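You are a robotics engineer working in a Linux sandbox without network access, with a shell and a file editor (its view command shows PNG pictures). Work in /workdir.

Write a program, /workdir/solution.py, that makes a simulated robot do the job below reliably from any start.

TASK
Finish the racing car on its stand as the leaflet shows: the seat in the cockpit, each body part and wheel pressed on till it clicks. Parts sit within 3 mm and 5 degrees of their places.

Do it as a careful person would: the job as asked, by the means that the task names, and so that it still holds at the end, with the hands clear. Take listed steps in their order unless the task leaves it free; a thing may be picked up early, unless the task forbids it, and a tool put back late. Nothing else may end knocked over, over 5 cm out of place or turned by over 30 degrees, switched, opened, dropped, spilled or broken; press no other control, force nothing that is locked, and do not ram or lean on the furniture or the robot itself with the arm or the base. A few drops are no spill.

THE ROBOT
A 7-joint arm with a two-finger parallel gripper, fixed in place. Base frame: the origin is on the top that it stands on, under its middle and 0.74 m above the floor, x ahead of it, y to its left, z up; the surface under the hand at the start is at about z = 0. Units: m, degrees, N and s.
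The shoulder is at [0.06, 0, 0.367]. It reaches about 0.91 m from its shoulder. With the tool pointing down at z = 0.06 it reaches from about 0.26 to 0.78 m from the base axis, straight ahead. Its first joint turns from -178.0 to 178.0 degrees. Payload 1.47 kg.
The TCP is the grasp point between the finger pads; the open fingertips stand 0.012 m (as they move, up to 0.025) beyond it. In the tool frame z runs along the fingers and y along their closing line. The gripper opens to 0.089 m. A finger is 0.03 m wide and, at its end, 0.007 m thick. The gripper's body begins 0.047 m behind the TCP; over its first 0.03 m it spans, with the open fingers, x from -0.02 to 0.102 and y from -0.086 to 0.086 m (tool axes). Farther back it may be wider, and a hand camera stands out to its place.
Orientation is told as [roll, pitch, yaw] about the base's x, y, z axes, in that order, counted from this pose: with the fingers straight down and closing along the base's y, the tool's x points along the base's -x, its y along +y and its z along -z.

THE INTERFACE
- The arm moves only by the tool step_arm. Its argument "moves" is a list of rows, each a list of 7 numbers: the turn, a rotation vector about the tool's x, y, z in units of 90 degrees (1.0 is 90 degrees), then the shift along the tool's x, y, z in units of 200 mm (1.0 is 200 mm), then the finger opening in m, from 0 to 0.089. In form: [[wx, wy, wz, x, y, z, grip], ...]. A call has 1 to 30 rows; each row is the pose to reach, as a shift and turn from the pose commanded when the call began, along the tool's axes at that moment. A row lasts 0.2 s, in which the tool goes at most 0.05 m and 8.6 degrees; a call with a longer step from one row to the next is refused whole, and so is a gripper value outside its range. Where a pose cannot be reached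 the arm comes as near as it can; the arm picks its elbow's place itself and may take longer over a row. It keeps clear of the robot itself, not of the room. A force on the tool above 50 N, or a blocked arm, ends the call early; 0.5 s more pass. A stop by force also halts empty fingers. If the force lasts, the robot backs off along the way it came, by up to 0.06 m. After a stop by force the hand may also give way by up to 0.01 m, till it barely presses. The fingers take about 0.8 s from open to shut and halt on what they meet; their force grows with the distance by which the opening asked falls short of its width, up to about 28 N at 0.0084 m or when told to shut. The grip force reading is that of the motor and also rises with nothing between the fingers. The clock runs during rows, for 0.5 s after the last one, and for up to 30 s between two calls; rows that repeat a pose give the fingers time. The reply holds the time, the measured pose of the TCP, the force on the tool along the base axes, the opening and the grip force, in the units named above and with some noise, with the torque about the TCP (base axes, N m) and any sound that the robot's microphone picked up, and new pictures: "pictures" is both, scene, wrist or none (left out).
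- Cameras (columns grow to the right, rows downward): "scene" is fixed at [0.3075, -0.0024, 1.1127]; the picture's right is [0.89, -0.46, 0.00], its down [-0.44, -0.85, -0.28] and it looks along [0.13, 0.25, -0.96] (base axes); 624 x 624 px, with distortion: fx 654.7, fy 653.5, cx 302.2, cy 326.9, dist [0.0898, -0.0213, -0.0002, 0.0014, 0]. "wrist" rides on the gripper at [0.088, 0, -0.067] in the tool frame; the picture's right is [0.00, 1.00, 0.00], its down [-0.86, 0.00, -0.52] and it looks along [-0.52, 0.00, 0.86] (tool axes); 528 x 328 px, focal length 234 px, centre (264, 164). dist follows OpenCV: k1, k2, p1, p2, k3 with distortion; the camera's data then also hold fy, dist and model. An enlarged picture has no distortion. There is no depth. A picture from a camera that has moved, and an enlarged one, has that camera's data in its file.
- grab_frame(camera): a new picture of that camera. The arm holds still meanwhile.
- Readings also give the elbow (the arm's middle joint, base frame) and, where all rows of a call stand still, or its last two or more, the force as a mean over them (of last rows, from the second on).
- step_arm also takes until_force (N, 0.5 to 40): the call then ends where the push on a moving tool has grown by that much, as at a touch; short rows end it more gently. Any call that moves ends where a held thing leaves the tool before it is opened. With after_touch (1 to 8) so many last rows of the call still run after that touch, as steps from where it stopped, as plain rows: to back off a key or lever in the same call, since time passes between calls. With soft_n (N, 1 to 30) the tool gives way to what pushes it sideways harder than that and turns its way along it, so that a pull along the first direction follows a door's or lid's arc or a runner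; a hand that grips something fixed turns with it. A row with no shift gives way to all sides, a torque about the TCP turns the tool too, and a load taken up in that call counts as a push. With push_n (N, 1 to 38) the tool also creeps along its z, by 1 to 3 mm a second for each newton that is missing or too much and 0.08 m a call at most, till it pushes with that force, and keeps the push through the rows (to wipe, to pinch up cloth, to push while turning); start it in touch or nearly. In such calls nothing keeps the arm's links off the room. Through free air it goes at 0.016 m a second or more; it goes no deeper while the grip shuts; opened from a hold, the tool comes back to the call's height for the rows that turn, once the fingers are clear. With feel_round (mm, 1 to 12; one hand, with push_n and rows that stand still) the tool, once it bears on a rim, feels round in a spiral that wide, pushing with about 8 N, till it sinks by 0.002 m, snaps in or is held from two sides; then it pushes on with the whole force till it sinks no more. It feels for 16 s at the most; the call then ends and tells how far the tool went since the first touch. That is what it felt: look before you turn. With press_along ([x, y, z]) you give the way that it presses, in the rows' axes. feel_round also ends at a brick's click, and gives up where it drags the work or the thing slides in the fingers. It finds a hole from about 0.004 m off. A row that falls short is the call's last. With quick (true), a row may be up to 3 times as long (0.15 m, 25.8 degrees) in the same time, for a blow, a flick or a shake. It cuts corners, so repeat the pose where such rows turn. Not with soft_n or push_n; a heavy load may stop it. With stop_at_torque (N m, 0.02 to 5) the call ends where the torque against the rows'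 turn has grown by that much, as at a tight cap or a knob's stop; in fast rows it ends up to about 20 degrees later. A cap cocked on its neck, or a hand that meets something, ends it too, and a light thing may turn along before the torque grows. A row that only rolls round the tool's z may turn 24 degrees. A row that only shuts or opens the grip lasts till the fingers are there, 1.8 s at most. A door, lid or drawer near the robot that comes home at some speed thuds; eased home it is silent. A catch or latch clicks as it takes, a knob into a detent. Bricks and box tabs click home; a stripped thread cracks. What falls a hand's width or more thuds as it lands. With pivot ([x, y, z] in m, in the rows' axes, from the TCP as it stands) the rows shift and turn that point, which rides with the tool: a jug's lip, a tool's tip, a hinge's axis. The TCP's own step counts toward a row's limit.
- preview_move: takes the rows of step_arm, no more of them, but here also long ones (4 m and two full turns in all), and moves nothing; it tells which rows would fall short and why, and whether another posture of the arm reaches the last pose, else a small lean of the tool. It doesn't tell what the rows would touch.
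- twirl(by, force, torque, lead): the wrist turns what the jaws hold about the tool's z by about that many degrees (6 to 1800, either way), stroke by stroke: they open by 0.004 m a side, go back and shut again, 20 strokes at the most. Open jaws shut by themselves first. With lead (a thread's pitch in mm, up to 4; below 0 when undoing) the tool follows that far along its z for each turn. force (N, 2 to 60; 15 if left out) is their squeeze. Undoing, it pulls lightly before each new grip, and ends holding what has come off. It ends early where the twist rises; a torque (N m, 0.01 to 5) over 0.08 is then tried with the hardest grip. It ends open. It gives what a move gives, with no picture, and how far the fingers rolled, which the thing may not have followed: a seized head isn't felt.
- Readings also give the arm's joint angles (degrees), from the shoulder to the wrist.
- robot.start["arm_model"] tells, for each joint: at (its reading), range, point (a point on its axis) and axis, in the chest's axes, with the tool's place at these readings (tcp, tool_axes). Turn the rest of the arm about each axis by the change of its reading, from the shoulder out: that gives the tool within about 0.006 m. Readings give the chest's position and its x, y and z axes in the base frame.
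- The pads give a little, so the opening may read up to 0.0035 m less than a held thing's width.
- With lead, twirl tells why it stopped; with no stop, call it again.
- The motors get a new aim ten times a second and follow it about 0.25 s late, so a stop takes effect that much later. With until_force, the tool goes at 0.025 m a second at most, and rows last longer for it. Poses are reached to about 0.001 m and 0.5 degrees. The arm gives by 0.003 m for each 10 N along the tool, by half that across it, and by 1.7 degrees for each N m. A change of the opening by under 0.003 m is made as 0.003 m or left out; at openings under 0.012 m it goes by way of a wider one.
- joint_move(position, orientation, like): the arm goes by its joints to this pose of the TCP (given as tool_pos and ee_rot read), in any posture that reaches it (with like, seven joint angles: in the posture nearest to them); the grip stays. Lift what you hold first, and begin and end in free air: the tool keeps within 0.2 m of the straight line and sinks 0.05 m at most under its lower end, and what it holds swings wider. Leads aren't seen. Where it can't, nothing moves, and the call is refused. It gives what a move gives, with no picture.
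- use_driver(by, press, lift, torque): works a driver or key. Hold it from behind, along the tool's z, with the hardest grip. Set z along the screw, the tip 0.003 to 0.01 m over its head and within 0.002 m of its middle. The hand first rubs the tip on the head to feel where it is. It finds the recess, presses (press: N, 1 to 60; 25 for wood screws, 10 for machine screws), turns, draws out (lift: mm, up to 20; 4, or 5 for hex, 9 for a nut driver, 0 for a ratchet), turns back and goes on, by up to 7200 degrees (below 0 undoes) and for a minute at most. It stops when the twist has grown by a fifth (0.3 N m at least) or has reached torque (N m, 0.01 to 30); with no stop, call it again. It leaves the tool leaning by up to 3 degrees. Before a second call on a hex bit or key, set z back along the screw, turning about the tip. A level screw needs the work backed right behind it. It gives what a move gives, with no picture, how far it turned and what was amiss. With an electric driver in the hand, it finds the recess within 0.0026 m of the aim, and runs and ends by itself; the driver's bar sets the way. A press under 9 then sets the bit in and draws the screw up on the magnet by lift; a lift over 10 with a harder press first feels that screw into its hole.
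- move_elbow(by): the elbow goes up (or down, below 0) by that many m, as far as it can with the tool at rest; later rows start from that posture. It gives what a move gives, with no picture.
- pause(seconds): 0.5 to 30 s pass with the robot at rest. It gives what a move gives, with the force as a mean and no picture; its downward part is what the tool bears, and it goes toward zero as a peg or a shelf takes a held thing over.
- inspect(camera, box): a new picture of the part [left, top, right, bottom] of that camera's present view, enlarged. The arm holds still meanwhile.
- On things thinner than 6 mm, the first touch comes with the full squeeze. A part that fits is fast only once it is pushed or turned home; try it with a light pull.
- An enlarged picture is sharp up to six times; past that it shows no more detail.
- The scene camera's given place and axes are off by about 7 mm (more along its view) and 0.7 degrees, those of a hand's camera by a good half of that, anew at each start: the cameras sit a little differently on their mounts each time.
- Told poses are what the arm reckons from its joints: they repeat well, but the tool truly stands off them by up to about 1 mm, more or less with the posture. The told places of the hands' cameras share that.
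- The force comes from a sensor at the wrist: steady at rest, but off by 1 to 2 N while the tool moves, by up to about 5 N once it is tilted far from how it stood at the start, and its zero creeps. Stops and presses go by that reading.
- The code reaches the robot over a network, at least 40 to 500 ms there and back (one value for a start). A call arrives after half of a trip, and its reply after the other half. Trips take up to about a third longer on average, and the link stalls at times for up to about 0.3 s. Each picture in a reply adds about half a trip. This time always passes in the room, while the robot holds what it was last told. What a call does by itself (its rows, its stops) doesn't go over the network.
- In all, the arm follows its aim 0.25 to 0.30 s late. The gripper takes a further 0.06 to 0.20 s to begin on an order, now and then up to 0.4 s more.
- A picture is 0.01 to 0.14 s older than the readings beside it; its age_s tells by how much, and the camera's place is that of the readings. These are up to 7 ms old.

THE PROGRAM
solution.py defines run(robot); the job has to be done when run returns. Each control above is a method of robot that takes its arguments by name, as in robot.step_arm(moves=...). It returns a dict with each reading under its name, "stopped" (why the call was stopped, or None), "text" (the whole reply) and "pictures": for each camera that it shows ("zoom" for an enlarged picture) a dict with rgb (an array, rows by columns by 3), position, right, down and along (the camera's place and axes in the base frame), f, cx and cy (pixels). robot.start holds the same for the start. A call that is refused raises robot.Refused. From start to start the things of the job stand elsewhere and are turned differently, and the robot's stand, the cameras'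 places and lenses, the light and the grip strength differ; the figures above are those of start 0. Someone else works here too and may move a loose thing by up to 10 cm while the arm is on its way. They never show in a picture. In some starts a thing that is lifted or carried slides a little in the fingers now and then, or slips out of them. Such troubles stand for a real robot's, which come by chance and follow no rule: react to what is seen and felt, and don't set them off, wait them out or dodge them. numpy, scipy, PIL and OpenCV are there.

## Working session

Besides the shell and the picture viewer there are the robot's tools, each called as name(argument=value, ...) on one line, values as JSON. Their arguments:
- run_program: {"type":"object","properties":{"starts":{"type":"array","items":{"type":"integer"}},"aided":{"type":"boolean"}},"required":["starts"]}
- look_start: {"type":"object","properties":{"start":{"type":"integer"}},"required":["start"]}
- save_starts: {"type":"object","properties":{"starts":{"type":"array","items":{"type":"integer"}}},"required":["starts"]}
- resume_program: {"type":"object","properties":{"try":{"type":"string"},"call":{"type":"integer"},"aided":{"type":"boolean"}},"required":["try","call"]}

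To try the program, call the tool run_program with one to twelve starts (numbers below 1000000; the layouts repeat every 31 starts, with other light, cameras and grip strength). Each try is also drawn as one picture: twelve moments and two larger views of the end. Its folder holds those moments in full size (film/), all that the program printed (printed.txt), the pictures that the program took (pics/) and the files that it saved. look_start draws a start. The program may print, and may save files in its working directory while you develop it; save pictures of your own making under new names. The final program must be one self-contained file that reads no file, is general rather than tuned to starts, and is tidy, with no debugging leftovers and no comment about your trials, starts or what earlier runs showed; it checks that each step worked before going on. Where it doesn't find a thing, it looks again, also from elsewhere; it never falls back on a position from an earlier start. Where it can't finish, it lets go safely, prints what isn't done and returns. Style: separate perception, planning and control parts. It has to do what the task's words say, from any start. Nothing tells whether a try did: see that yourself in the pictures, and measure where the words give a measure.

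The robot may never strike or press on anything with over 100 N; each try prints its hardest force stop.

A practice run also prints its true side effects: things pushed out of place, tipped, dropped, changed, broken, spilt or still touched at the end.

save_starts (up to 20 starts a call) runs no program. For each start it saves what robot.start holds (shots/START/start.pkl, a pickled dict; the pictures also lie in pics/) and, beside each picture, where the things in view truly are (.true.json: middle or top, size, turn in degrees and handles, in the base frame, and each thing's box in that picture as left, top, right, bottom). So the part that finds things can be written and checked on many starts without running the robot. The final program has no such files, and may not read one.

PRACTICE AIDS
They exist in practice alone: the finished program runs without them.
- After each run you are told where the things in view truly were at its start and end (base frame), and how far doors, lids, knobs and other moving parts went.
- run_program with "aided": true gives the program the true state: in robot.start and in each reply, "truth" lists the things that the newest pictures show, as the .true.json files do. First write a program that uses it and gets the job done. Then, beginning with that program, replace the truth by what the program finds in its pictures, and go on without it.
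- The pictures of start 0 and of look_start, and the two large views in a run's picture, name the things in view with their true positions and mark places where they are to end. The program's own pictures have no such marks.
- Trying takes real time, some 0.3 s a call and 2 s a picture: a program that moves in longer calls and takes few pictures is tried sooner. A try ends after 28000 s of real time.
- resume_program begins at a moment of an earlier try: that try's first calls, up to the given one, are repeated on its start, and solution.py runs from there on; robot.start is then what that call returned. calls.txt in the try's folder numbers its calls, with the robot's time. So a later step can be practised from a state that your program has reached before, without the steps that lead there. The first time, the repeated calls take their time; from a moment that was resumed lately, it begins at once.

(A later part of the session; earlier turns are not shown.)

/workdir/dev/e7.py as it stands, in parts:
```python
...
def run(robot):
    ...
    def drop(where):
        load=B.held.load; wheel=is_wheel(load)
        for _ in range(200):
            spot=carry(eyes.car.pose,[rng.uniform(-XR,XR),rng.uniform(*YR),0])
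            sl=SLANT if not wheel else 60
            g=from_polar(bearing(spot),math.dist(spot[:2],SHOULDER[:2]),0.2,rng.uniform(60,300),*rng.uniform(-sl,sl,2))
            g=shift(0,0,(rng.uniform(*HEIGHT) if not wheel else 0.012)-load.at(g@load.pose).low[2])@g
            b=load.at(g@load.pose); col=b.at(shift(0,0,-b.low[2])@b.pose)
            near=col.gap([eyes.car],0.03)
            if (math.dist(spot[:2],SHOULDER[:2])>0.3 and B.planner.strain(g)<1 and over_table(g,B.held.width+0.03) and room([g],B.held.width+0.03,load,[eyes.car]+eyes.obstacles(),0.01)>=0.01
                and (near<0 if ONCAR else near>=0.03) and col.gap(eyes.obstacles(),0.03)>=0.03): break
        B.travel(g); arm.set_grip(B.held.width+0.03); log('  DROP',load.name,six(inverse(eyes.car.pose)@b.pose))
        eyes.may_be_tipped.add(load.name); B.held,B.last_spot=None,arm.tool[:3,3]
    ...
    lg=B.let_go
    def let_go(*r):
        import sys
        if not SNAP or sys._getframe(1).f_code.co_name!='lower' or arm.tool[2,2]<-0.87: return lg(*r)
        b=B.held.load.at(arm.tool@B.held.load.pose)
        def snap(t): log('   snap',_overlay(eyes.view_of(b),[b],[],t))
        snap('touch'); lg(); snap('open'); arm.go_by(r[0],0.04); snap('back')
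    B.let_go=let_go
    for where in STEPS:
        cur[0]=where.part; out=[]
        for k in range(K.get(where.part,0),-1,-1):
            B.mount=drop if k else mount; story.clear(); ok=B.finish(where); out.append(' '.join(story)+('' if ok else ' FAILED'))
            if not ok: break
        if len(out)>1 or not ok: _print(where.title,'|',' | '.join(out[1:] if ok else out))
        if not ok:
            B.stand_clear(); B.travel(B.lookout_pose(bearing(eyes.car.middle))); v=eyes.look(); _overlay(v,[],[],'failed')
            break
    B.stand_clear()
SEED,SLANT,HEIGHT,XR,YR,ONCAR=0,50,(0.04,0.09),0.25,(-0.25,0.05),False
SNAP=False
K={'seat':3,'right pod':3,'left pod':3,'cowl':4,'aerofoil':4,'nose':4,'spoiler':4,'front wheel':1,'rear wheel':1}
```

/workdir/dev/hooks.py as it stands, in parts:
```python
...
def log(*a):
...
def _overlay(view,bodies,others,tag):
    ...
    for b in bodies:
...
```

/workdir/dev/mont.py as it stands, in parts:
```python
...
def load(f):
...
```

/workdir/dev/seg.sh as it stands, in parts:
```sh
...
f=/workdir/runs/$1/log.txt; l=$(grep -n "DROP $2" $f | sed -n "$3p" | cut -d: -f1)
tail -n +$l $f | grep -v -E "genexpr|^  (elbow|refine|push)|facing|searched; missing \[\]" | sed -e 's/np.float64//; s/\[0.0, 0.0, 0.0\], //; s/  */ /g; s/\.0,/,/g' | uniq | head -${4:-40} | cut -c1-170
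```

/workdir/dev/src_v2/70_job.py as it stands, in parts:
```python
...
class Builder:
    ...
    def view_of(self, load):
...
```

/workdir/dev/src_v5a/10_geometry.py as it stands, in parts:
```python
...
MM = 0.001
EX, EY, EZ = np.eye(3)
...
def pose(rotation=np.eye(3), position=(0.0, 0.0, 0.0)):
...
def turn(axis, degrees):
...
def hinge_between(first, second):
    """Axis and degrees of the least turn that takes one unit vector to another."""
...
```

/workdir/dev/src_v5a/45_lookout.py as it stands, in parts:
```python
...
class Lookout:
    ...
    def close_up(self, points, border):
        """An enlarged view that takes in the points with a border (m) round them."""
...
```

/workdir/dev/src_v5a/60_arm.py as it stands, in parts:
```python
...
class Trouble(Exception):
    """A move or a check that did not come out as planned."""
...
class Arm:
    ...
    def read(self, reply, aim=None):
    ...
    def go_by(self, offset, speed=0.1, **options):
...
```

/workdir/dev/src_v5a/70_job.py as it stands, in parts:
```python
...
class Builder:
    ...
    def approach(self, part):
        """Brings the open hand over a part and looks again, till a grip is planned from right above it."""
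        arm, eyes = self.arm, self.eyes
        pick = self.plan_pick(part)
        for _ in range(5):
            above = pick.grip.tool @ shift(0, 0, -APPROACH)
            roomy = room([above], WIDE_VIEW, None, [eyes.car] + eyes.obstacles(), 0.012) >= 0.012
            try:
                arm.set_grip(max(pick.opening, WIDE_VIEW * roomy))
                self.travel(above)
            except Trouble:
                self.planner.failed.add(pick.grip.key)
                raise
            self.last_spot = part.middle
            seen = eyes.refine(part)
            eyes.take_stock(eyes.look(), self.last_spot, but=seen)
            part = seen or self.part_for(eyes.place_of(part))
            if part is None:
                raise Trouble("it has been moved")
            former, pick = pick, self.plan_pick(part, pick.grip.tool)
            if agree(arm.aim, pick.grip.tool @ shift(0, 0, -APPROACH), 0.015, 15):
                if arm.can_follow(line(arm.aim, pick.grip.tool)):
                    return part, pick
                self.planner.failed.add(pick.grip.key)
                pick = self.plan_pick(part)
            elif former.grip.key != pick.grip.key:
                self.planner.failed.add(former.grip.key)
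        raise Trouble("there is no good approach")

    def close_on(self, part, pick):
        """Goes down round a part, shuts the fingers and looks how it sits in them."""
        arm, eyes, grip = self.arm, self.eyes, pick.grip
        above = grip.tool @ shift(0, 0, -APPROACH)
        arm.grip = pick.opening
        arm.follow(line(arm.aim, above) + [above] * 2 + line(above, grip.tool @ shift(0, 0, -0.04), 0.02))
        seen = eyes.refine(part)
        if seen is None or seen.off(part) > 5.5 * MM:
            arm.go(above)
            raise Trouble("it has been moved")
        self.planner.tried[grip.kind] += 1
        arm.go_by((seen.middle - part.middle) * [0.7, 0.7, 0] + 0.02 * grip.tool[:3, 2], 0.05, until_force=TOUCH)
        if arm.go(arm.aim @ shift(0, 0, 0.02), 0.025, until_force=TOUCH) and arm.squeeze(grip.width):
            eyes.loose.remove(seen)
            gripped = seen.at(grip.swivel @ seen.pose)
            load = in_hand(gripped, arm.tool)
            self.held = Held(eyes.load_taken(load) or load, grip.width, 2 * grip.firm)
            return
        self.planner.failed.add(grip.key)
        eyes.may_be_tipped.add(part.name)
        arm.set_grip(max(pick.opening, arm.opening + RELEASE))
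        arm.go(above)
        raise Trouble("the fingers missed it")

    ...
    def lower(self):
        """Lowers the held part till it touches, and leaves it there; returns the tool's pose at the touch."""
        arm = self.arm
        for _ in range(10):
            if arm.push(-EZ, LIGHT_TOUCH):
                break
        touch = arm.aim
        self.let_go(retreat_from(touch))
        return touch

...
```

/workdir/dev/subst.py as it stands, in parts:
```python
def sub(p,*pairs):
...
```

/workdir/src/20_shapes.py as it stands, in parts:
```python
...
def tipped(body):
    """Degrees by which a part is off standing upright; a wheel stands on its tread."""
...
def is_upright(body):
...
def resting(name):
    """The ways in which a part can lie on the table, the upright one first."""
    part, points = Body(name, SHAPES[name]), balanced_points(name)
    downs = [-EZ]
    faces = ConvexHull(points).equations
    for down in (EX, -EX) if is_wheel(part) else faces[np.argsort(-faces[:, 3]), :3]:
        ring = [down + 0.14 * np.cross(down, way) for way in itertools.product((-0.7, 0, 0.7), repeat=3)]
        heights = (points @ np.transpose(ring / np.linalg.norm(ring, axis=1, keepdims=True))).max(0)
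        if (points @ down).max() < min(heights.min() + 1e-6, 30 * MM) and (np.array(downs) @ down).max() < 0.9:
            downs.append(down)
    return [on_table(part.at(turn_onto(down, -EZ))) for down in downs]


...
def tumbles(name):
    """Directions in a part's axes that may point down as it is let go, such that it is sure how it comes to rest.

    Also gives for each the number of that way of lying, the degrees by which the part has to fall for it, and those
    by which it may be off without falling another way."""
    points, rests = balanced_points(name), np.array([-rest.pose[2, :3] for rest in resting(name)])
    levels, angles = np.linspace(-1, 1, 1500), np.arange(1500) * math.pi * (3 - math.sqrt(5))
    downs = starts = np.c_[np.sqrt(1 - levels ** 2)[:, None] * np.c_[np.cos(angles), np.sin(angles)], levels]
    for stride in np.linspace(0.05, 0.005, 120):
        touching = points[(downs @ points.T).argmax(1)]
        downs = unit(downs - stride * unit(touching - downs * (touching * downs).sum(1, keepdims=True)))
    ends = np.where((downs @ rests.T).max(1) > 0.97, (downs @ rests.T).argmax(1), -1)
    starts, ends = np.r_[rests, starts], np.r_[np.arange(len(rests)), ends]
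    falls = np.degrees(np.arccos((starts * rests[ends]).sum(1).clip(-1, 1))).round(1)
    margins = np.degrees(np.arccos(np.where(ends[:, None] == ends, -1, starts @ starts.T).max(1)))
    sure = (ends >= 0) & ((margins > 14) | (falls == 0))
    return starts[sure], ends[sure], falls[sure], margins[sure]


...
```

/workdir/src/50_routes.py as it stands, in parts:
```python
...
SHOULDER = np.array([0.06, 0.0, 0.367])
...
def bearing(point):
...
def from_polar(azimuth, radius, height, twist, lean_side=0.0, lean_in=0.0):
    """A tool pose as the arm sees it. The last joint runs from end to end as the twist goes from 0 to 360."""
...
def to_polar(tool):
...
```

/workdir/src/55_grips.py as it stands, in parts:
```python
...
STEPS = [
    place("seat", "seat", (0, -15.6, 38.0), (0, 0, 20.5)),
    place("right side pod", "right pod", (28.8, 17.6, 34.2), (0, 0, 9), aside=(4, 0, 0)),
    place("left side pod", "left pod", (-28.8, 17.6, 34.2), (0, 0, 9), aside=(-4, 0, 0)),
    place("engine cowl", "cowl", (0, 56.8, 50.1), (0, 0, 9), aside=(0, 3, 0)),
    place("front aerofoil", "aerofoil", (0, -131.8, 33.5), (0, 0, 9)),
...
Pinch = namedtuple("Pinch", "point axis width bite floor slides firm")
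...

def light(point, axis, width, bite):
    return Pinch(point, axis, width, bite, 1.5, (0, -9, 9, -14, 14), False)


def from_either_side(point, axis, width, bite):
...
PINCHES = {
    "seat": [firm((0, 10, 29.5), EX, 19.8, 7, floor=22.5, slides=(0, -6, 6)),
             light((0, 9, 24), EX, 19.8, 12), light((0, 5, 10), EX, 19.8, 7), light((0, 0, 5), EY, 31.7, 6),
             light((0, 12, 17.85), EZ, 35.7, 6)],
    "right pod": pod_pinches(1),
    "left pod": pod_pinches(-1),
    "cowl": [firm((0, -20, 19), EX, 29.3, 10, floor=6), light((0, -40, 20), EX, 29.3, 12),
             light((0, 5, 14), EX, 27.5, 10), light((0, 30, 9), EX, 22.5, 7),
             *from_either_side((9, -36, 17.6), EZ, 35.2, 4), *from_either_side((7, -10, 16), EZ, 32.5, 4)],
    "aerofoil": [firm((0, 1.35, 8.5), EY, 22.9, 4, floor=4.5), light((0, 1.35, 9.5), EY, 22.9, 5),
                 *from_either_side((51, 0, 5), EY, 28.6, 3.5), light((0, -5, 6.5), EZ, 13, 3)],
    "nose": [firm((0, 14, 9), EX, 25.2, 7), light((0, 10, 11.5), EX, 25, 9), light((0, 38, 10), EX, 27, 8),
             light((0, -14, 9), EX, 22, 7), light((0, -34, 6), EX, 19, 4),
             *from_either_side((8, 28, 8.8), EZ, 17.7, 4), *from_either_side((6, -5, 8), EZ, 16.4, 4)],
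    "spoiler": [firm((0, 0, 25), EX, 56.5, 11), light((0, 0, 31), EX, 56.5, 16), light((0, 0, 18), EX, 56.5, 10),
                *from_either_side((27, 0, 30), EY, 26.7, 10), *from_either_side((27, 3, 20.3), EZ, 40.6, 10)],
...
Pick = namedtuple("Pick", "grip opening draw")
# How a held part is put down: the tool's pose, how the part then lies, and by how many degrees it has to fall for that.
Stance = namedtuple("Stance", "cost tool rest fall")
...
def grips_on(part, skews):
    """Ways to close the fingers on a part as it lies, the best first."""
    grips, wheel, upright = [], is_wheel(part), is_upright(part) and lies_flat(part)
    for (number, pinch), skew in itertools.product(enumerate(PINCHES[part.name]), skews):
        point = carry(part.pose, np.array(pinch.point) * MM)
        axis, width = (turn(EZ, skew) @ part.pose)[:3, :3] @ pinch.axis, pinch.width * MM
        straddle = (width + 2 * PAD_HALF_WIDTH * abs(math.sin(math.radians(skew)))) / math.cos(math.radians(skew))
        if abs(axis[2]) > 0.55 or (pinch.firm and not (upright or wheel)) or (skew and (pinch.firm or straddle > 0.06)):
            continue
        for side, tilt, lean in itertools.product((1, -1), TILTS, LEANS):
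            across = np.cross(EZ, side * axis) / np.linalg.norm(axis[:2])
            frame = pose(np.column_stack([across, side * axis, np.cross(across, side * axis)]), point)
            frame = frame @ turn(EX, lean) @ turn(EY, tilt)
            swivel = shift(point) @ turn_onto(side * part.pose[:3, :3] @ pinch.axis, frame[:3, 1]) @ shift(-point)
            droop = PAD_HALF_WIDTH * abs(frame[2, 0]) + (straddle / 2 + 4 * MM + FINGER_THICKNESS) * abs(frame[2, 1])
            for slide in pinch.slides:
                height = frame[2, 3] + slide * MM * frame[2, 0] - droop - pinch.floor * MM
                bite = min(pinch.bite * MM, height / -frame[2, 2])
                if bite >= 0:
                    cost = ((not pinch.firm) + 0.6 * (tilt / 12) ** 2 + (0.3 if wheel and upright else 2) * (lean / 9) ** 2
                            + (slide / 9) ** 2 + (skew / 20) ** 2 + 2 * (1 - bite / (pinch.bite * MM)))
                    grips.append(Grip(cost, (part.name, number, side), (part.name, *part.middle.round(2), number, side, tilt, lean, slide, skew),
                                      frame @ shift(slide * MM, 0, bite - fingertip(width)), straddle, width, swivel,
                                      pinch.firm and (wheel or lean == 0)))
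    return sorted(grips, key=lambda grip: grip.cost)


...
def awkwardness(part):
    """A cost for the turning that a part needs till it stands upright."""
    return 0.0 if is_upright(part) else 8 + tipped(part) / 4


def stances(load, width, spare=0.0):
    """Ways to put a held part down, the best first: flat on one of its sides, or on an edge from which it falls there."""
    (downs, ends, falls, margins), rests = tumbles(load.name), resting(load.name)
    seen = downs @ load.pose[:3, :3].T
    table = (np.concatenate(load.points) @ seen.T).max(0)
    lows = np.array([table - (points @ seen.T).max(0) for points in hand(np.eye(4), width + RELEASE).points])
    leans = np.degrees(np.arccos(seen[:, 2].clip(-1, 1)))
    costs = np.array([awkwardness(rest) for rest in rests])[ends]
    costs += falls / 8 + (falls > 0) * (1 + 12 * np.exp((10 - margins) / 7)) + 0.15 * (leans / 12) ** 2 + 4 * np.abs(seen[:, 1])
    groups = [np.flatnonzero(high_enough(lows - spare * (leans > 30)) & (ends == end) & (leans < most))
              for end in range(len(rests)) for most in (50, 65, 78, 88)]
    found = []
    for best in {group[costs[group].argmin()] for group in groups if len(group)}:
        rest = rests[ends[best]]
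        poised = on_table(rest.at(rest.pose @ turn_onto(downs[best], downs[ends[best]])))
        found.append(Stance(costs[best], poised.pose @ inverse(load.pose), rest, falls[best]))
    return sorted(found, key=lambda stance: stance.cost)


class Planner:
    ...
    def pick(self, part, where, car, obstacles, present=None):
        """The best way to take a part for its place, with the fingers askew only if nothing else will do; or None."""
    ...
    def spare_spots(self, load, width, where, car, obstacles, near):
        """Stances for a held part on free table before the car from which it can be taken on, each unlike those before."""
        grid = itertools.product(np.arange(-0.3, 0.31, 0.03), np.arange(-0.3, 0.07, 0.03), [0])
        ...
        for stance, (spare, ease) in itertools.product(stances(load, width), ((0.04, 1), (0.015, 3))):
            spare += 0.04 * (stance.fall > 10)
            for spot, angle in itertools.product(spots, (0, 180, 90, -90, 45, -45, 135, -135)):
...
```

View /workdir/v/a.png

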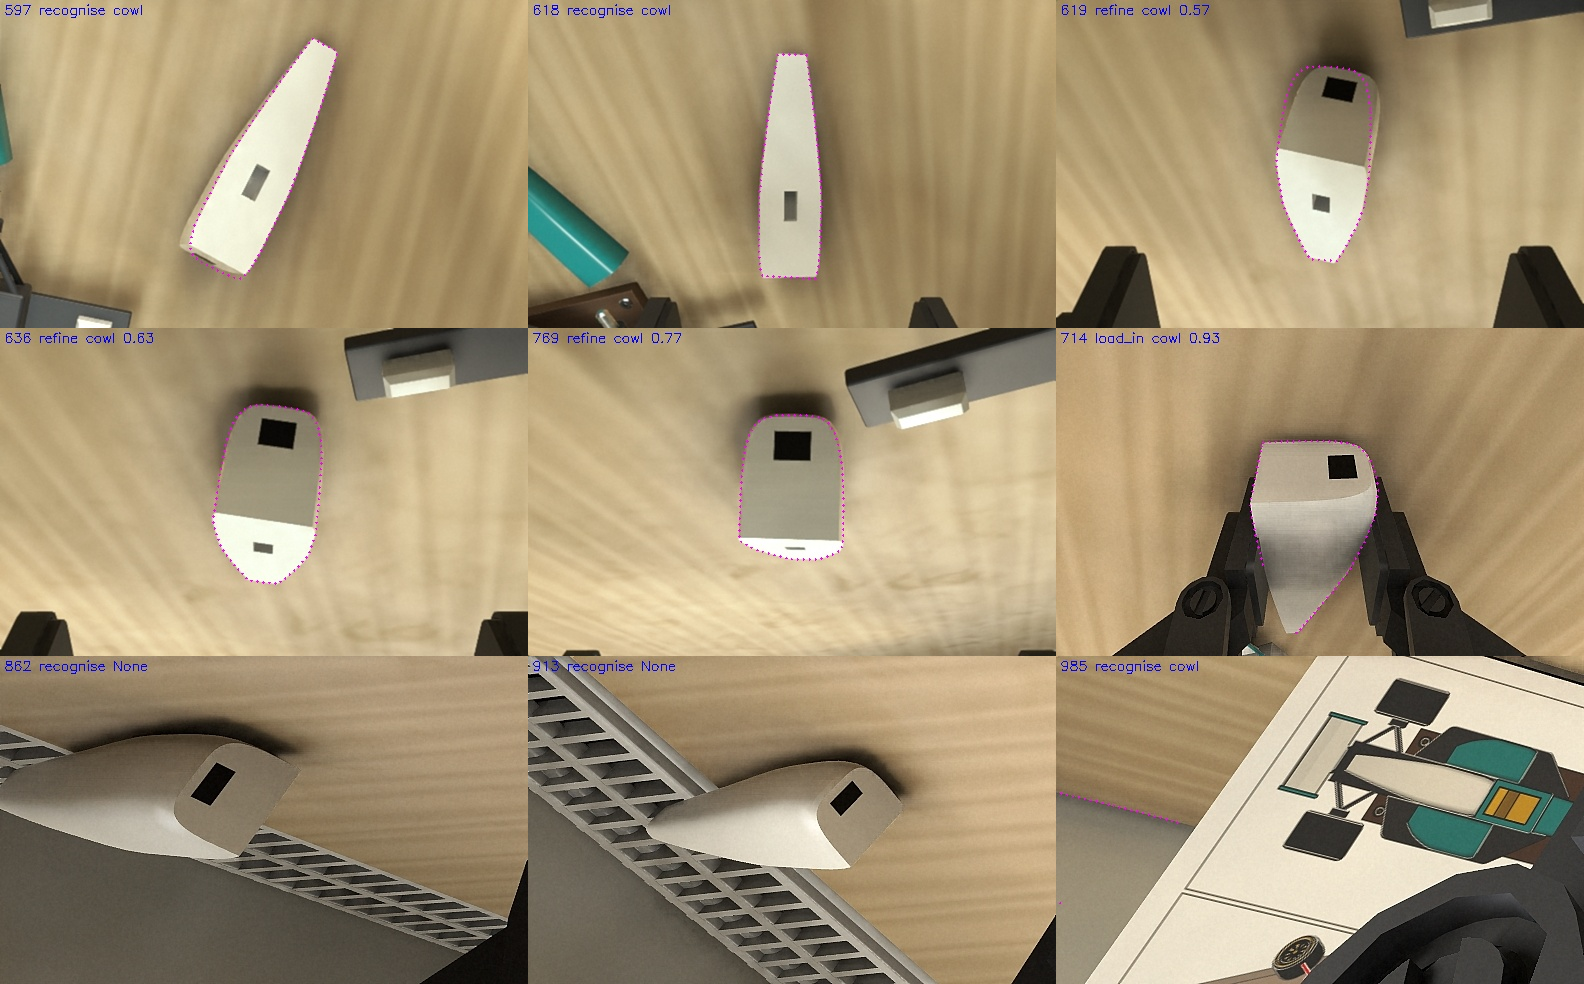

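```bash
cd /workdir; python3 - <<'E'
exec(open('dev/subst.py').read())
sub('src/55_grips.py',("(slide / 9) ** 2","(slide / 9) ** 4"))
sub('src/70_job.py',
("""        arm.grip = pick.opening
""","""        self.planner.tried[grip.kind] += 1
        arm.grip = pick.opening
"""),
("""        self.planner.tried[grip.kind] += 1
        arm.go_by((seen""","""        arm.go_by((seen"""),
("""            if part is None:
                raise Trouble("it has been moved")
""","""            if part is None:
                self.planner.tried[pick.grip.kind] += 1
                raise Trouble("it has been moved")
"""))
s=open('dev/e7.py').read()
s=s.replace("            g=from_polar(bearing(spot),math.dist(spot[:2],SHOULDER[:2]),0.2,rng.uniform(60,300),*rng.uniform(-sl,sl,2))\n",
"            g=from_polar(bearing(spot),math.dist(spot[:2],SHOULDER[:2]),0.2,rng.uniform(60,300),*rng.uniform(-sl,sl,2))\n            if SIDE: g=from_polar(*to_polar(g)[:4])@turn(EX,rng.choice([-70,70]))\n")
s=s.replace("    for where in STEPS:\n","    for where in STEPS:\n        if ONLY and where.part not in ONLY: continue\n")
s=s.replace("SNAP=False","SNAP=True; SIDE=True; ONLY=['cowl']")
s=s.replace("def snap(t): log('   snap',_overlay(eyes.view_of(b),[b],[],t))","def snap(t): log('   snap',_overlay(eyes.close_up(np.concatenate(b.points),0.04),[b],[],t))")
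s=s.replace("snap('open'); arm.go_by(r[0],0.04); snap('back')","snap('open'); arm.go_by(r[0]/5,0.04); snap('back1'); arm.go_by(r[0]/5,0.04); snap('back2'); arm.go_by(r[0]*0.6,0.04); snap('back5')")
s=s.replace("'cowl':4","'cowl':2")
open('dev/e7.py','w').write(s)
E
dev/build.sh dev/hooks.py dev/e7.py
```

```text
(no output)
```

run_program(starts=[25], aided=true)

```text
start 25: the program ran to its end; ended at 802 s after 475 calls; force stops 0; side effects: none; picture: runs/041_start25/film.png
truly, at the start (base frame, m): racing seat middle [0.62, 0.177, 0.018], turned 100.0 degrees; front aerofoil middle [0.219, 0.264, 0.008], turned -94.0 degrees; nose cone middle [0.5, 0.306, 0.009], turned -165.0 degrees; left side pod middle [0.301, 0.296, 0.012], turned -23.0 degrees; right side pod middle [0.295, 0.143, 0.012], turned -73.0 degrees; engine cowl middle [0.069, 0.432, 0.018], turned 137.0 degrees; tail spoiler middle [0.628, 0.29, 0.021], turned -179.0 degrees; yellow-ringed slick tyre middle [0.256, 0.375, 0.024], turned 0.0 degrees; red-ringed slick tyre middle [0.18, 0.375, 0.024], turned 0.0 degrees; yellow-ringed slick tyre middle [0.584, 0.375, 0.024], turned 0.0 degrees; red-ringed slick tyre middle [0.66, 0.375, 0.024], turned 0.0 degrees
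truly, at the end (base frame, m): racing seat middle [0.62, 0.177, 0.018], turned 100.0 degrees; front aerofoil middle [0.219, 0.264, 0.008], turned -94.0 degrees; nose cone middle [0.5, 0.306, 0.009], turned -165.0 degrees; left side pod middle [0.301, 0.296, 0.012], turned -23.0 degrees; right side pod middle [0.295, 0.143, 0.012], turned -73.0 degrees; engine cowl middle [0.662, 0.05, 0.012], turned 156.0 degrees; tail spoiler middle [0.628, 0.29, 0.021], turned -179.0 degrees; yellow-ringed slick tyre middle [0.256, 0.375, 0.024], turned 0.0 degrees; red-ringed slick tyre middle [0.18, 0.375, 0.024], turned 0.0 degrees; yellow-ringed slick tyre middle [0.584, 0.375, 0.024], turned 0.0 degrees; red-ringed slick tyre middle [0.66, 0.375, 0.024], turned 0.0 degrees; car leaflet middle [0.371, 0.564, 0.133], turned 3.0 degrees
engine cowl | 0 | 2 >0/26 3 !been_moved 3 !been_moved 3 >0/54 2 >0/25 2 >0/28 2 >0/26 3 >0/54 2 >0/28 2 >0/28 !it_slipped_out_of_the_fingers 2 >0/26 2 >0/30 FAILED
```

```bash
cd /workdir/dev; r=../runs/041_start25; n=($(grep snap $r/log.txt | awk '{printf "%03d\n",$2}')); echo ${n[@]}; grep stance $r/log.txt; python3 mont.py ../v/a.png 5 0.62 $(for i in $(seq 0 24); do echo $r/o${n[$i]}.jpg; done)
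```

```text
021 022 023 024 025 043 044 045 046 047 052 053 054 055 056 061 062 063 064 065 070 071 072 073 074 081 082 083 084 085 090 091 092 093 094 103 104 105 106 107 112 113 114 115 116
  stance to 0 fall 26 lean 67 side -0.89 x -0.22
  stance to 0 fall 54 lean 72 side -0.08 x -0.95
  stance to 0 fall 25 lean 70 side 0.91 x 0.24
  stance to 0 fall 28 lean 69 side -0.88 x -0.30
  stance to 0 fall 26 lean 64 side 0.89 x 0.13
  stance to 0 fall 54 lean 72 side -0.09 x -0.95
  stance to 0 fall 28 lean 65 side -0.88 x -0.23
  stance to 0 fall 28 lean 69 side 0.88 x 0.29
  stance to 0 fall 26 lean 67 side 0.90 x 0.20
  stance to 0 fall 30 lean 67 side 0.86 x 0.33
```

View /workdir/v/a.png

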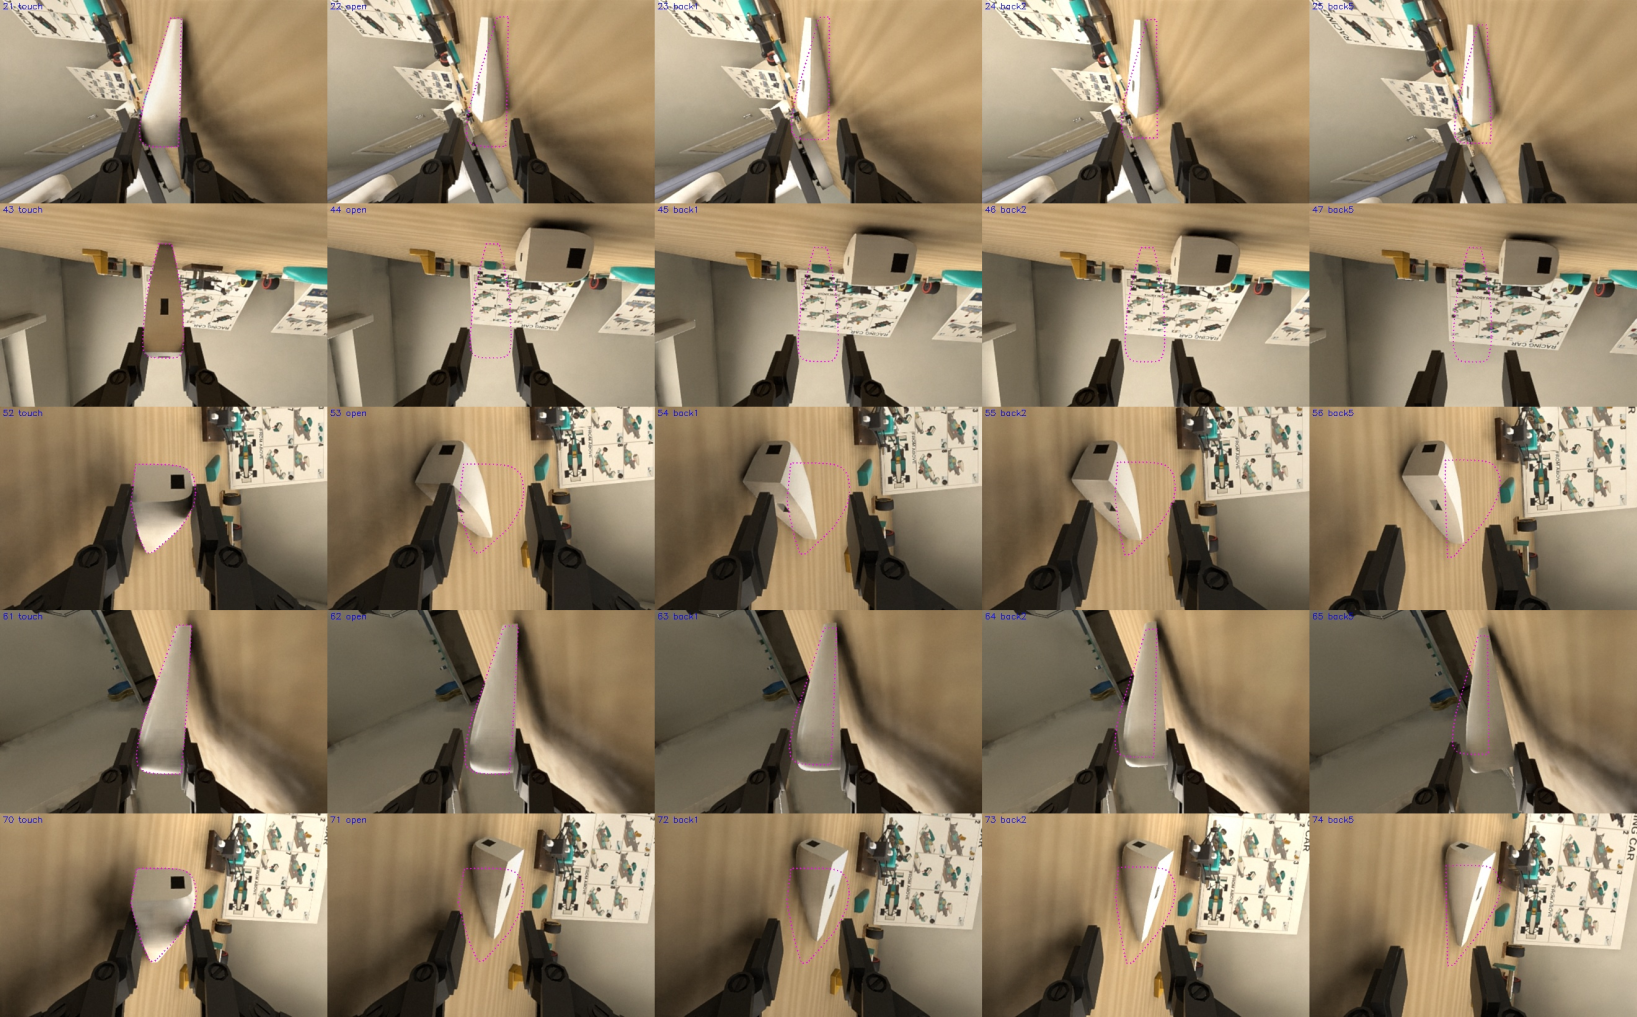

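```bash
cd /workdir; python3 - <<'E'
exec(open('dev/subst.py').read())
sub('src/20_shapes.py',
("min(heights.min() + 1e-6, 30 * MM)","min(heights.min() + 1e-6, 45 * MM)"),
("""    Also gives for each the number of that way of lying, the degrees by which the part has to fall for it, and those
    by which it may be off without falling another way.\"\"\"""",
"""    Also gives for each the number of that way of lying, how far (mm) the part's middle falls for it, and the degrees
    by which it may be off without falling another way.\"\"\""""),
("""    falls = np.degrees(np.arccos((starts * rests[ends]).sum(1).clip(-1, 1))).round(1)
""","""    heights = (starts @ points.T).max(1) / MM
    falls = heights - heights[ends]
"""))
sub('src/55_grips.py',
("""             light((0, 5, 14), EX, 27.5, 10), light((0, 30, 9), EX, 22.5, 7),
             *from_either_side((9, -36, 17.6), EZ, 35.2, 4), *from_either_side((7, -10, 16), EZ, 32.5, 4)],
""","""             light((0, 5, 14), EX, 27.5, 10), light((0, 30, 9), EX, 22.5, 7), light((0, -34, 17.6), EZ, 35.2, 8)],
"""),
("""             light((0, -14, 9), EX, 22, 7), light((0, -34, 6), EX, 19, 4),
             *from_either_side((8, 28, 8.8), EZ, 17.7, 4), *from_either_side((6, -5, 8), EZ, 16.4, 4)],
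""","""             light((0, -14, 9), EX, 22, 7), light((0, -34, 6), EX, 19, 4), light((0, 28, 8.8), EZ, 17.7, 7)],
"""),
("""    \"\"\"A cost for the turning that a part needs till it stands upright.\"\"\"
    return 0.0 if is_upright(part) else 8 + tipped(part) / 4
""","""    \"\"\"A cost for getting a part upright: less where a quarter turn about the line between the pads does that.\"\"\"
    if is_upright(part):
        return 0.0
    hinge, degrees = hinge_between(part.pose[2, :3], EZ)
    return 20.0 if degrees < 110 and any(abs(hinge @ pinch.axis) > 0.9 for pinch in PINCHES[part.name]) else 50.0
"""),
("""    costs += falls / 8 + (falls > 0) * (1 + 12 * np.exp((10 - margins) / 7)) + 0.15 * (leans / 12) ** 2 + 4 * np.abs(seen[:, 1])
""","""    costs += 0.6 * falls + 0.15 * (leans / 12) ** 2 + np.abs(seen[:, 1]) * np.where(falls > 0, 20, 4)
    costs += (falls > 0) * (1 + 12 * np.exp((10 - margins) / 7))
"""),
("and by how many degrees it has to fall for that.","and how far (mm) it has to fall for that."),
("(stance.fall > 10)","(stance.fall > 2)"))
sub('src/70_job.py',
("""        touch = arm.aim
""","""        touch = arm.aim
        arm.go_by(MM * EZ, 0.02)
"""))
E
cd dev; ./build.sh; python3 t_tipped.py 2>&1 | sed -e 's/np.float64//; s/  */ /g'
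```

```text
seat [105 189 189 154 156] 0.1s
 1 [ 1. -0. -0.] 100 (3, -1, -12, 0, 14, 0) -> tipped 0 fall 3 polar [25.36 0.52 0.03 71.4 57. 20.99] 1.7s
 2 [-1. -0. -0.] 100 (3, 1, -12, 0, 14, 0) -> tipped 0 fall 3 polar [ 18.2 0.52 0.03 286.98 -56.54 19.36] 1.4s
 3 [-0. 1. -0.] 100 (2, 1, -12, 9, 9, 0) -> tipped 0 fall 3 polar [22.55 0.51 0.03 69.62 56.26 24.55] 1.4s
 4 [-0. -0.7 0.7] 100 (2, -1, -36, 0, 0, 0) -> tipped 0 fall 9 polar [24.98 0.52 0.03 70.75 59.12 21.75] 1.9s
right pod [230 182 226 191 22] 0.2s
 1 [-1. 0. 0.] 100 (1, 1, -12, 0, 9, 0) -> tipped 0 fall 4 polar [ 16.4 0.54 0.03 286.22 -53.1 15.74] 1.6s
 2 [-0. 0.1 1. ] 100 (1, 1, -12, 0, 9, 0) -> tipped 93 fall 2 polar [ 17.03 0.54 0.03 286.68 -50.56 15.95] 4.8s
 3 [1. 0. 0.] 100 (1, -1, -12, 0, 9, 0) -> tipped 0 fall 4 polar [ 17.14 0.54 0.03 286.3 -55.91 17.73] 1.9s
 4 [-0. -1. -0.] 100 (4, -1, -12, 0, 0, 0) -> tipped 0 fall 7 polar [ 15.63 0.54 0.03 285.57 -57.94 16.25] 2.7s
cowl [222 246 246 115 1 1 12] 0.2s
 1 [1. 0. 0.] 100 (4, -1, -12, 0, 9, 0) -> tipped 0 fall 11 polar [ 11.73 0.51 0.04 176.68 60.67 0.24] 1.4s
 2 [-1. 0. 0.] 100 (4, 1, -12, 0, 0, 0) -> tipped 0 fall 11 polar [ 14.33 0.46 0.04 343.83 54.35 18.3 ] 1.3s
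 3 [-0. 0.3 0.9] 100 (3, -1, -24, 0, -9, 0) -> tipped 90 fall 0 polar [ 9.7 0.53 0.07 279.7 -84.55 14.44] 5.5s
 4 [0.5 0.3 0.8] 100 (1, 1, -24, -9, 0, 0) -> tipped 0 fall 44 polar [ 9.84 0.53 0.08 277.81 -85.27 13.92] 2.3s
 5 [-0.5 0.3 0.8] 100 (1, 1, -36, 9, 0, 0) -> tipped 0 fall 36 polar [-2.41 0.52 0.07 90.49 86.97 2.73] 2.4s
 6 [-0. -1. -0.] 100 (2, -1, -36, 0, 9, 0) -> tipped 0 fall 0 polar [21.55 0.54 0.03 66.55 49.54 21.49] 2.8s
aerofoil [257 299 70] 0.1s
 1 [-0. -0.1 1. ] 100 (3, -1, -36, 0, -9, 0) -> tipped 0 fall 43 polar [ 8.38 0.53 0.09 277.83 -82.95 11.96] 2.5s
 2 [-0. 1. -0.] 100 (4, 1, 12, 0, 0, 0) -> tipped 0 fall 11 polar [ 7.56 0.47 0.03 355.05 60.68 4.52] 2.4s
nose [235 274 97 100 3] 0.2s
 1 [-0. -0.1 1. ] 100 (4, 1, -12, 0, -9, 0) -> tipped 90 fall 0 polar [ 8.74 0.53 0.08 278.74 -80.91 12.45] 6.2s
 2 [ 1. -0.1 0.1] 100 (5, -1, -36, 0, 0, 0) -> tipped 90 fall 0 polar [ 17.66 0.55 0.04 287.66 -54.56 17.38] 5.8s
 3 [-1. -0.1 0.1] 100 (5, 1, -36, 0, 0, 0) -> tipped 90 fall 0 polar [ 17.66 0.55 0.04 287.66 -54.56 17.37] 6.5s
 4 [-0. 1. -0.] 100 (4, 1, -12, 9, 0, 0) -> tipped 0 fall 9 polar [ 14.84 0.54 0.03 284.4 -62.85 16.9 ] 5.5s
spoiler [122 281 294 75 33 33] 0.1s
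 1 [-0. 1. -0.2] 100 (1, 1, -12, 9, 0, 0) -> tipped 0 fall 0 polar [ 14.07 0.54 0.04 284.07 -63.99 16.04] 2.0s
 2 [-0. -1. -0.1] 100 (1, -1, -24, 0, 0, 0) -> tipped 0 fall 0 polar [ 16.94 0.54 0.04 286.94 -60.2 18.34] 2.3s
 3 [-0. -0.1 1. ] 100 (3, 1, -12, 0, 0, 0) -> tipped 90 fall 0 polar [ 10.52 0.53 0.06 280.52 -76.69 14.24] 4.8s
 4 [ 1. -0. -0.] 100 (4, -1, -24, 0, 0, 0) -> tipped 0 fall 0 polar [ 13.58 0.53 0.04 283.58 -64.15 15.5 ] 1.9s
 5 [-1. -0. -0.] 100 (3, 1, -24, 0, 0, 0) -> tipped 0 fall 0 polar [ 13.57 0.54 0.04 283.57 -64.16 15.48] 1.9s
front wheel [ 2 331 327] 0.1s
 1 [ 1. -0. -0.] 100 (6, -1, -24, 0, 9, 0) -> tipped 0 fall 0 polar [ 14.45 0.54 0.04 284.45 -63.91 16.47] 4.4s
 2 [-1. -0. -0.] 100 (0, 1, 48, 0, 3, 0) direct 5.0s
rear wheel [ 2 261 263] 0.1s
 1 [ 1. -0. -0.] 100 (8, -1, -24, 0, 9, 0) -> tipped 0 fall 0 polar [ 14.14 0.54 0.03 284.14 -64. 16.13] 4.3s
 2 [-1. -0. -0.] 100 (0, 1, 48, 0, 3, 0) direct 5.5s
```

```bash
cd /workdir; python3 - <<'E'
exec(open('dev/subst.py').read())
sub('src/55_grips.py',
("np.where(falls > 0, 20, 4)","np.where(falls > 0, 30, 4)"),
("""def light(point, axis, width, bite):
    return Pinch(point, axis, width, bite, 1.5, (0, -9, 9, -14, 14), False)""","""def light(point, axis, width, bite, slides=(0, -9, 9, -14, 14)):
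    return Pinch(point, axis, width, bite, 1.5, slides, False)"""),
("""             light((0, 9, 24), EX, 19.8, 12), light((0, 5, 10), EX, 19.8, 7), light((0, 0, 5), EY, 31.7, 6),
             light((0, 12, 17.85), EZ, 35.7, 6)],""","""             light((0, 9, 24), EX, 19.8, 12), light((0, 5, 10), EX, 19.8, 7),
             light((0, 0, 5), EY, 31.7, 6, slides=(0, -9, 9)), light((0, 12, 17.85), EZ, 35.7, 6, slides=(0, -9, 9))],"""))
sub('dev/e7.py',("SNAP=True; SIDE=True; ONLY=['cowl']","SNAP=False; SIDE=True; ONLY=['cowl','aerofoil','nose']"),("'cowl':2,'aerofoil':4,'nose':4","'cowl':3,'aerofoil':3,'nose':3"))
E
cd dev; ./build.sh; python3 t_tipped.py 2>&1 | sed -e 's/np.float64//; s/  */ /g' | head -19; ./build.sh dev/hooks.py dev/e7.py
```

```text
Still running in the background as job /tmp/bash_jobs.1000/470ea0ecf8b7 (pid 8327).
```

run_program(starts=[25,26], aided=true)

```text
start 25: the program ran to its end; ended at 503 s after 123 calls; force stops 0; side effects: none; picture: runs/042_start25/film.png
truly, at the start (base frame, m): racing seat middle [0.62, 0.177, 0.018], turned 100.0 degrees; front aerofoil middle [0.219, 0.264, 0.008], turned -94.0 degrees; nose cone middle [0.5, 0.306, 0.009], turned -165.0 degrees; left side pod middle [0.301, 0.296, 0.012], turned -23.0 degrees; right side pod middle [0.295, 0.143, 0.012], turned -73.0 degrees; engine cowl middle [0.069, 0.432, 0.018], turned 137.0 degrees; tail spoiler middle [0.628, 0.29, 0.021], turned -179.0 degrees; yellow-ringed slick tyre middle [0.256, 0.375, 0.024], turned 0.0 degrees; red-ringed slick tyre middle [0.18, 0.375, 0.024], turned 0.0 degrees; yellow-ringed slick tyre middle [0.584, 0.375, 0.024], turned 0.0 degrees; red-ringed slick tyre middle [0.66, 0.375, 0.024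], turned 0.0 degrees
truly, at the end (base frame, m): racing seat middle [0.522, 0.213, 0.01], turned 161.0 degrees; front aerofoil middle [0.219, 0.264, 0.008], turned -94.0 degrees; nose cone middle [0.5, 0.306, 0.009], turned -165.0 degrees; left side pod middle [0.301, 0.296, 0.012], turned -23.0 degrees; right side pod middle [0.295, 0.143, 0.012], turned -73.0 degrees; engine cowl middle [0.069, 0.432, 0.018], turned 137.0 degrees; tail spoiler middle [0.628, 0.29, 0.021], turned -179.0 degrees; yellow-ringed slick tyre middle [0.256, 0.375, 0.024], turned 0.0 degrees; red-ringed slick tyre middle [0.18, 0.375, 0.024], turned 0.0 degrees; yellow-ringed slick tyre middle [0.584, 0.375, 0.024], turned 0.0 degrees; red-ringed slick tyre middle [0.66, 0.375, 0.024], turned 0.0 degrees; car leaflet middle [0.371, 0.564, 0.133], turned 3.0 degrees
seat: it has been moved
seat: it slipped out of the fingers
seat: there is no room to put it down
seat: there is no room to put it down
seat: there is no room to put it down
seat: there is no room to put it down
seat: there is no room to put it down
seat: there is no room to put it down
seat: there is no room to put it down
seat: there is no room to put it down
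seat: there is no room to put it down
seat: there is no room to put it down
Not done: seat, right side pod, left side pod, engine cowl, front aerofoil, nose cone, tail spoiler, right front wheel, left front wheel, right rear wheel, left rear wheel

start 26: the program ran to its end; ended at 657 s after 375 calls; force stops 0; side effects: none; picture: runs/042_start26/film.png
truly, at the start (base frame, m): racing seat middle [0.691, -0.005, 0.018], turned -2.0 degrees; front aerofoil middle [0.243, 0.146, 0.008], turned -9.0 degrees; nose cone middle [0.694, 0.217, 0.009], turned 104.0 degrees; left side pod middle [0.556, 0.152, 0.012], turned 124.0 degrees; right side pod middle [0.613, 0.065, 0.012], turned 178.0 degrees; engine cowl middle [0.339, 0.235, 0.018], turned 76.0 degrees; tail spoiler middle [0.575, 0.263, 0.021], turned -169.0 degrees; yellow-ringed slick tyre middle [0.306, 0.325, 0.024], turned 0.0 degrees; red-ringed slick tyre middle [0.23, 0.325, 0.024], turned 0.0 degrees; yellow-ringed slick tyre middle [0.634, 0.325, 0.024], turned 0.0 degrees; red-ringed slick tyre middle [0.71, 0.325, 0.024], turned 0.0 degrees
truly, at the end (base frame, m): racing seat middle [0.47, 0.25, 0.056], turned 0.0 degrees; front aerofoil middle [0.47, 0.133, 0.041], turned 0.0 degrees; nose cone middle [0.47, 0.176, 0.059], turned 0.0 degrees; left side pod middle [0.441, 0.283, 0.046], turned 0.0 degrees; right side pod middle [0.498, 0.283, 0.046], turned 0.0 degrees; engine cowl middle [0.47, 0.322, 0.068], turned 0.0 degrees; tail spoiler middle [0.47, 0.393, 0.071], turned 0.0 degrees; yellow-ringed slick tyre middle [0.419, 0.183, 0.05], turned -90.0 degrees; red-ringed slick tyre middle [0.42, 0.359, 0.05], turned -90.0 degrees; yellow-ringed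 slick tyre middle [0.521, 0.183, 0.05], turned -90.0 degrees; red-ringed slick tyre middle [0.52, 0.359, 0.05], turned -90.0 degrees; car leaflet middle [0.434, 0.5, 0.133], turned 4.0 degrees; gear spacer middle [0.048, 0.235, 0.004], turned 0.0 degrees
Done: the car is finished
```

```bash
cat /tmp/bash_jobs.1000/470ea0ecf8b7/stdout /tmp/bash_jobs.1000/470ea0ecf8b7/stderr; ls -la --time-style=full-iso /tmp/bash_jobs.1000/470ea0ecf8b7/ /workdir/solution.py; uptime; ps aux --sort=-%cpu | head -5; tail -30 /workdir/runs/042_start25/calls.txt | cut -c1-150
```

```text
seat [105 189 189 154 156] 0.1s
 1 [ 1. -0. -0.] 100 (3, 1, 0, 0, 0, 0) NOSPOT 1081.3s
 2 [-1. -0. -0.] 100 (3, 1, 0, 0, 0, 0) NOSPOT 1084.6s
 3 [-0. 1. -0.] 100 (2, 1, -12, 9, 9, 0) -> tipped 0 fall 3 polar [22.55 0.51 0.03 69.62 56.26 24.55] 1.4s
 4 [-0. -0.7 0.7] 100 (2, -1, -36, 0, 0, 0) -> tipped 0 fall 9 polar [24.98 0.52 0.03 70.75 59.12 21.75] 1.9s
right pod [230 182 226 191 22] 1.2s
 1 [-1. 0. 0.] 100 (1, 1, -12, 0, 9, 0) -> tipped 0 fall 4 polar [ 16.4 0.54 0.03 286.22 -53.1 15.74] 1.6s
 2 [-0. 0.1 1. ] 100 (1, 1, -12, 0, 9, 0) -> tipped 93 fall 2 polar [ 17.03 0.54 0.03 286.68 -50.56 15.95] 4.6s
 3 [1. 0. 0.] 100 (1, -1, -12, 0, 9, 0) -> tipped 0 fall 4 polar [ 17.14 0.54 0.03 286.3 -55.91 17.73] 1.8s
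 4 [-0. -1. -0.] 100 (4, -1, -12, 0, 0, 0) -> tipped 0 fall 7 polar [ 15.63 0.54 0.03 285.57 -57.94 16.25] 2.6s
cowl [222 246 246 115 1 1 12] 1.2s
 1 [1. 0. 0.] 100 (4, 1, -24, 9, 0, 0) -> tipped 90 fall 1 polar [ 17.73 0.55 0.03 288.05 -58.09 18.29] 5.3s
 2 [-1. 0. 0.] 100 (4, 1, -12, 0, 0, 0) -> tipped 0 fall 11 polar [ 14.33 0.46 0.04 343.83 54.35 18.3 ] 1.2s
 3 [-0. 0.3 0.9] 100 (3, -1, -24, 0, -9, 0) -> tipped 90 fall 0 polar [ 9.7 0.53 0.07 279.7 -84.55 14.44] 5.1s
 4 [0.5 0.3 0.8] 100 (1, 1, -24, -9, 0, 0) -> tipped 0 fall 44 polar [ 9.84 0.53 0.08 277.81 -85.27 13.92] 2.3s
 5 [-0.5 0.3 0.8] 100 (1, 1, -36, 9, 0, 0) -> tipped 0 fall 36 polar [-2.41 0.52 0.07 90.49 86.97 2.73] 2.4s
 6 [-0. -1. -0.] 100 (2, -1, -36, 0, 9, 0) -> tipped 0 fall 0 polar [21.55 0.54 0.03 66.55 49.54 21.49] 2.7s
aerofoil [257 299 70] 0.1s
 1 [-0. -0.1 1. ] 100 (3, -1, -36, 0, -9, 0) -> tipped 0 fall 43 polar [ 8.38 0.53 0.09 277.83 -82.95 11.96] 2.2s
-rw-r--r-- 1 agent agent 112196 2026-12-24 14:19:32.511257440 +0000 /workdir/solution.py

/tmp/bash_jobs.1000/470ea0ecf8b7/:
total 24
drwx------ 2 agent agent 4096 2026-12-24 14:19:32.627257445 +0000 .
drwx------ 4 agent agent 4096 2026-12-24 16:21:25.667565897 +0000 ..
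-rw-r--r-- 1 agent agent    5 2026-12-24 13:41:26.377650997 +0000 pid
-rw-r--r-- 1 agent agent    2 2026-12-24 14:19:32.627257445 +0000 rc
-rw-r--r-- 1 agent agent    0 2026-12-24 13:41:26.377650997 +0000 stderr
-rw-r--r-- 1 agent agent 1669 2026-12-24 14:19:32.495257440 +0000 stdout
-rw-r--r-- 1 agent agent  312 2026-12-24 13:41:26.377650997 +0000 waiter
 16:21:25 up 10:17,  0 users,  load average: 0.44, 0.84, 0.94
USER       PID %CPU %MEM    VSZ   RSS TTY      STAT START   TIME COMMAND
root         1  0.5  0.3  66172 13904 ?        S<Ll 06:04   3:11 /process_api --firecracker-init --addr 0.0.0.0:2024 --max-ws-buffer-size 32768 --block-local-connections --log-vsock-port 5002 --control-vsock-port 5001 --listen-vsock-port 2024 --tcp-readiness-only --auth-required
root      3259  0.3  0.0      0     0 ?        I    08:09   1:44 [kdamond.0]
root        15  0.0  0.0      0     0 ?        I    06:04   0:06 [rcu_preempt]
94 127.2 s step_arm
95 128.7 s step_arm
96 129.0 s inspect
97 131.3 s step_arm
98 162.5 s step_arm
99 163.9 s step_arm
100 195.1 s step_arm
101 196.8 s step_arm
102 228.0 s step_arm
103 229.5 s step_arm
104 260.8 s step_arm
105 262.2 s step_arm
106 293.4 s step_arm
107 294.9 s step_arm
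108 326.2 s step_arm
109 327.7 s step_arm
110 358.9 s step_arm
111 360.3 s step_arm
112 391.5 s step_arm
113 393.0 s step_arm
114 424.3 s step_arm
115 425.8 s step_arm
116 457.0 s step_arm
117 458.6 s step_arm
118 495.5 s step_arm
119 496.6 s step_arm
120 498.1 s step_arm
121 500.3 s step_arm
122 500.6 s preview_move
123 502.8 s step_arm
```

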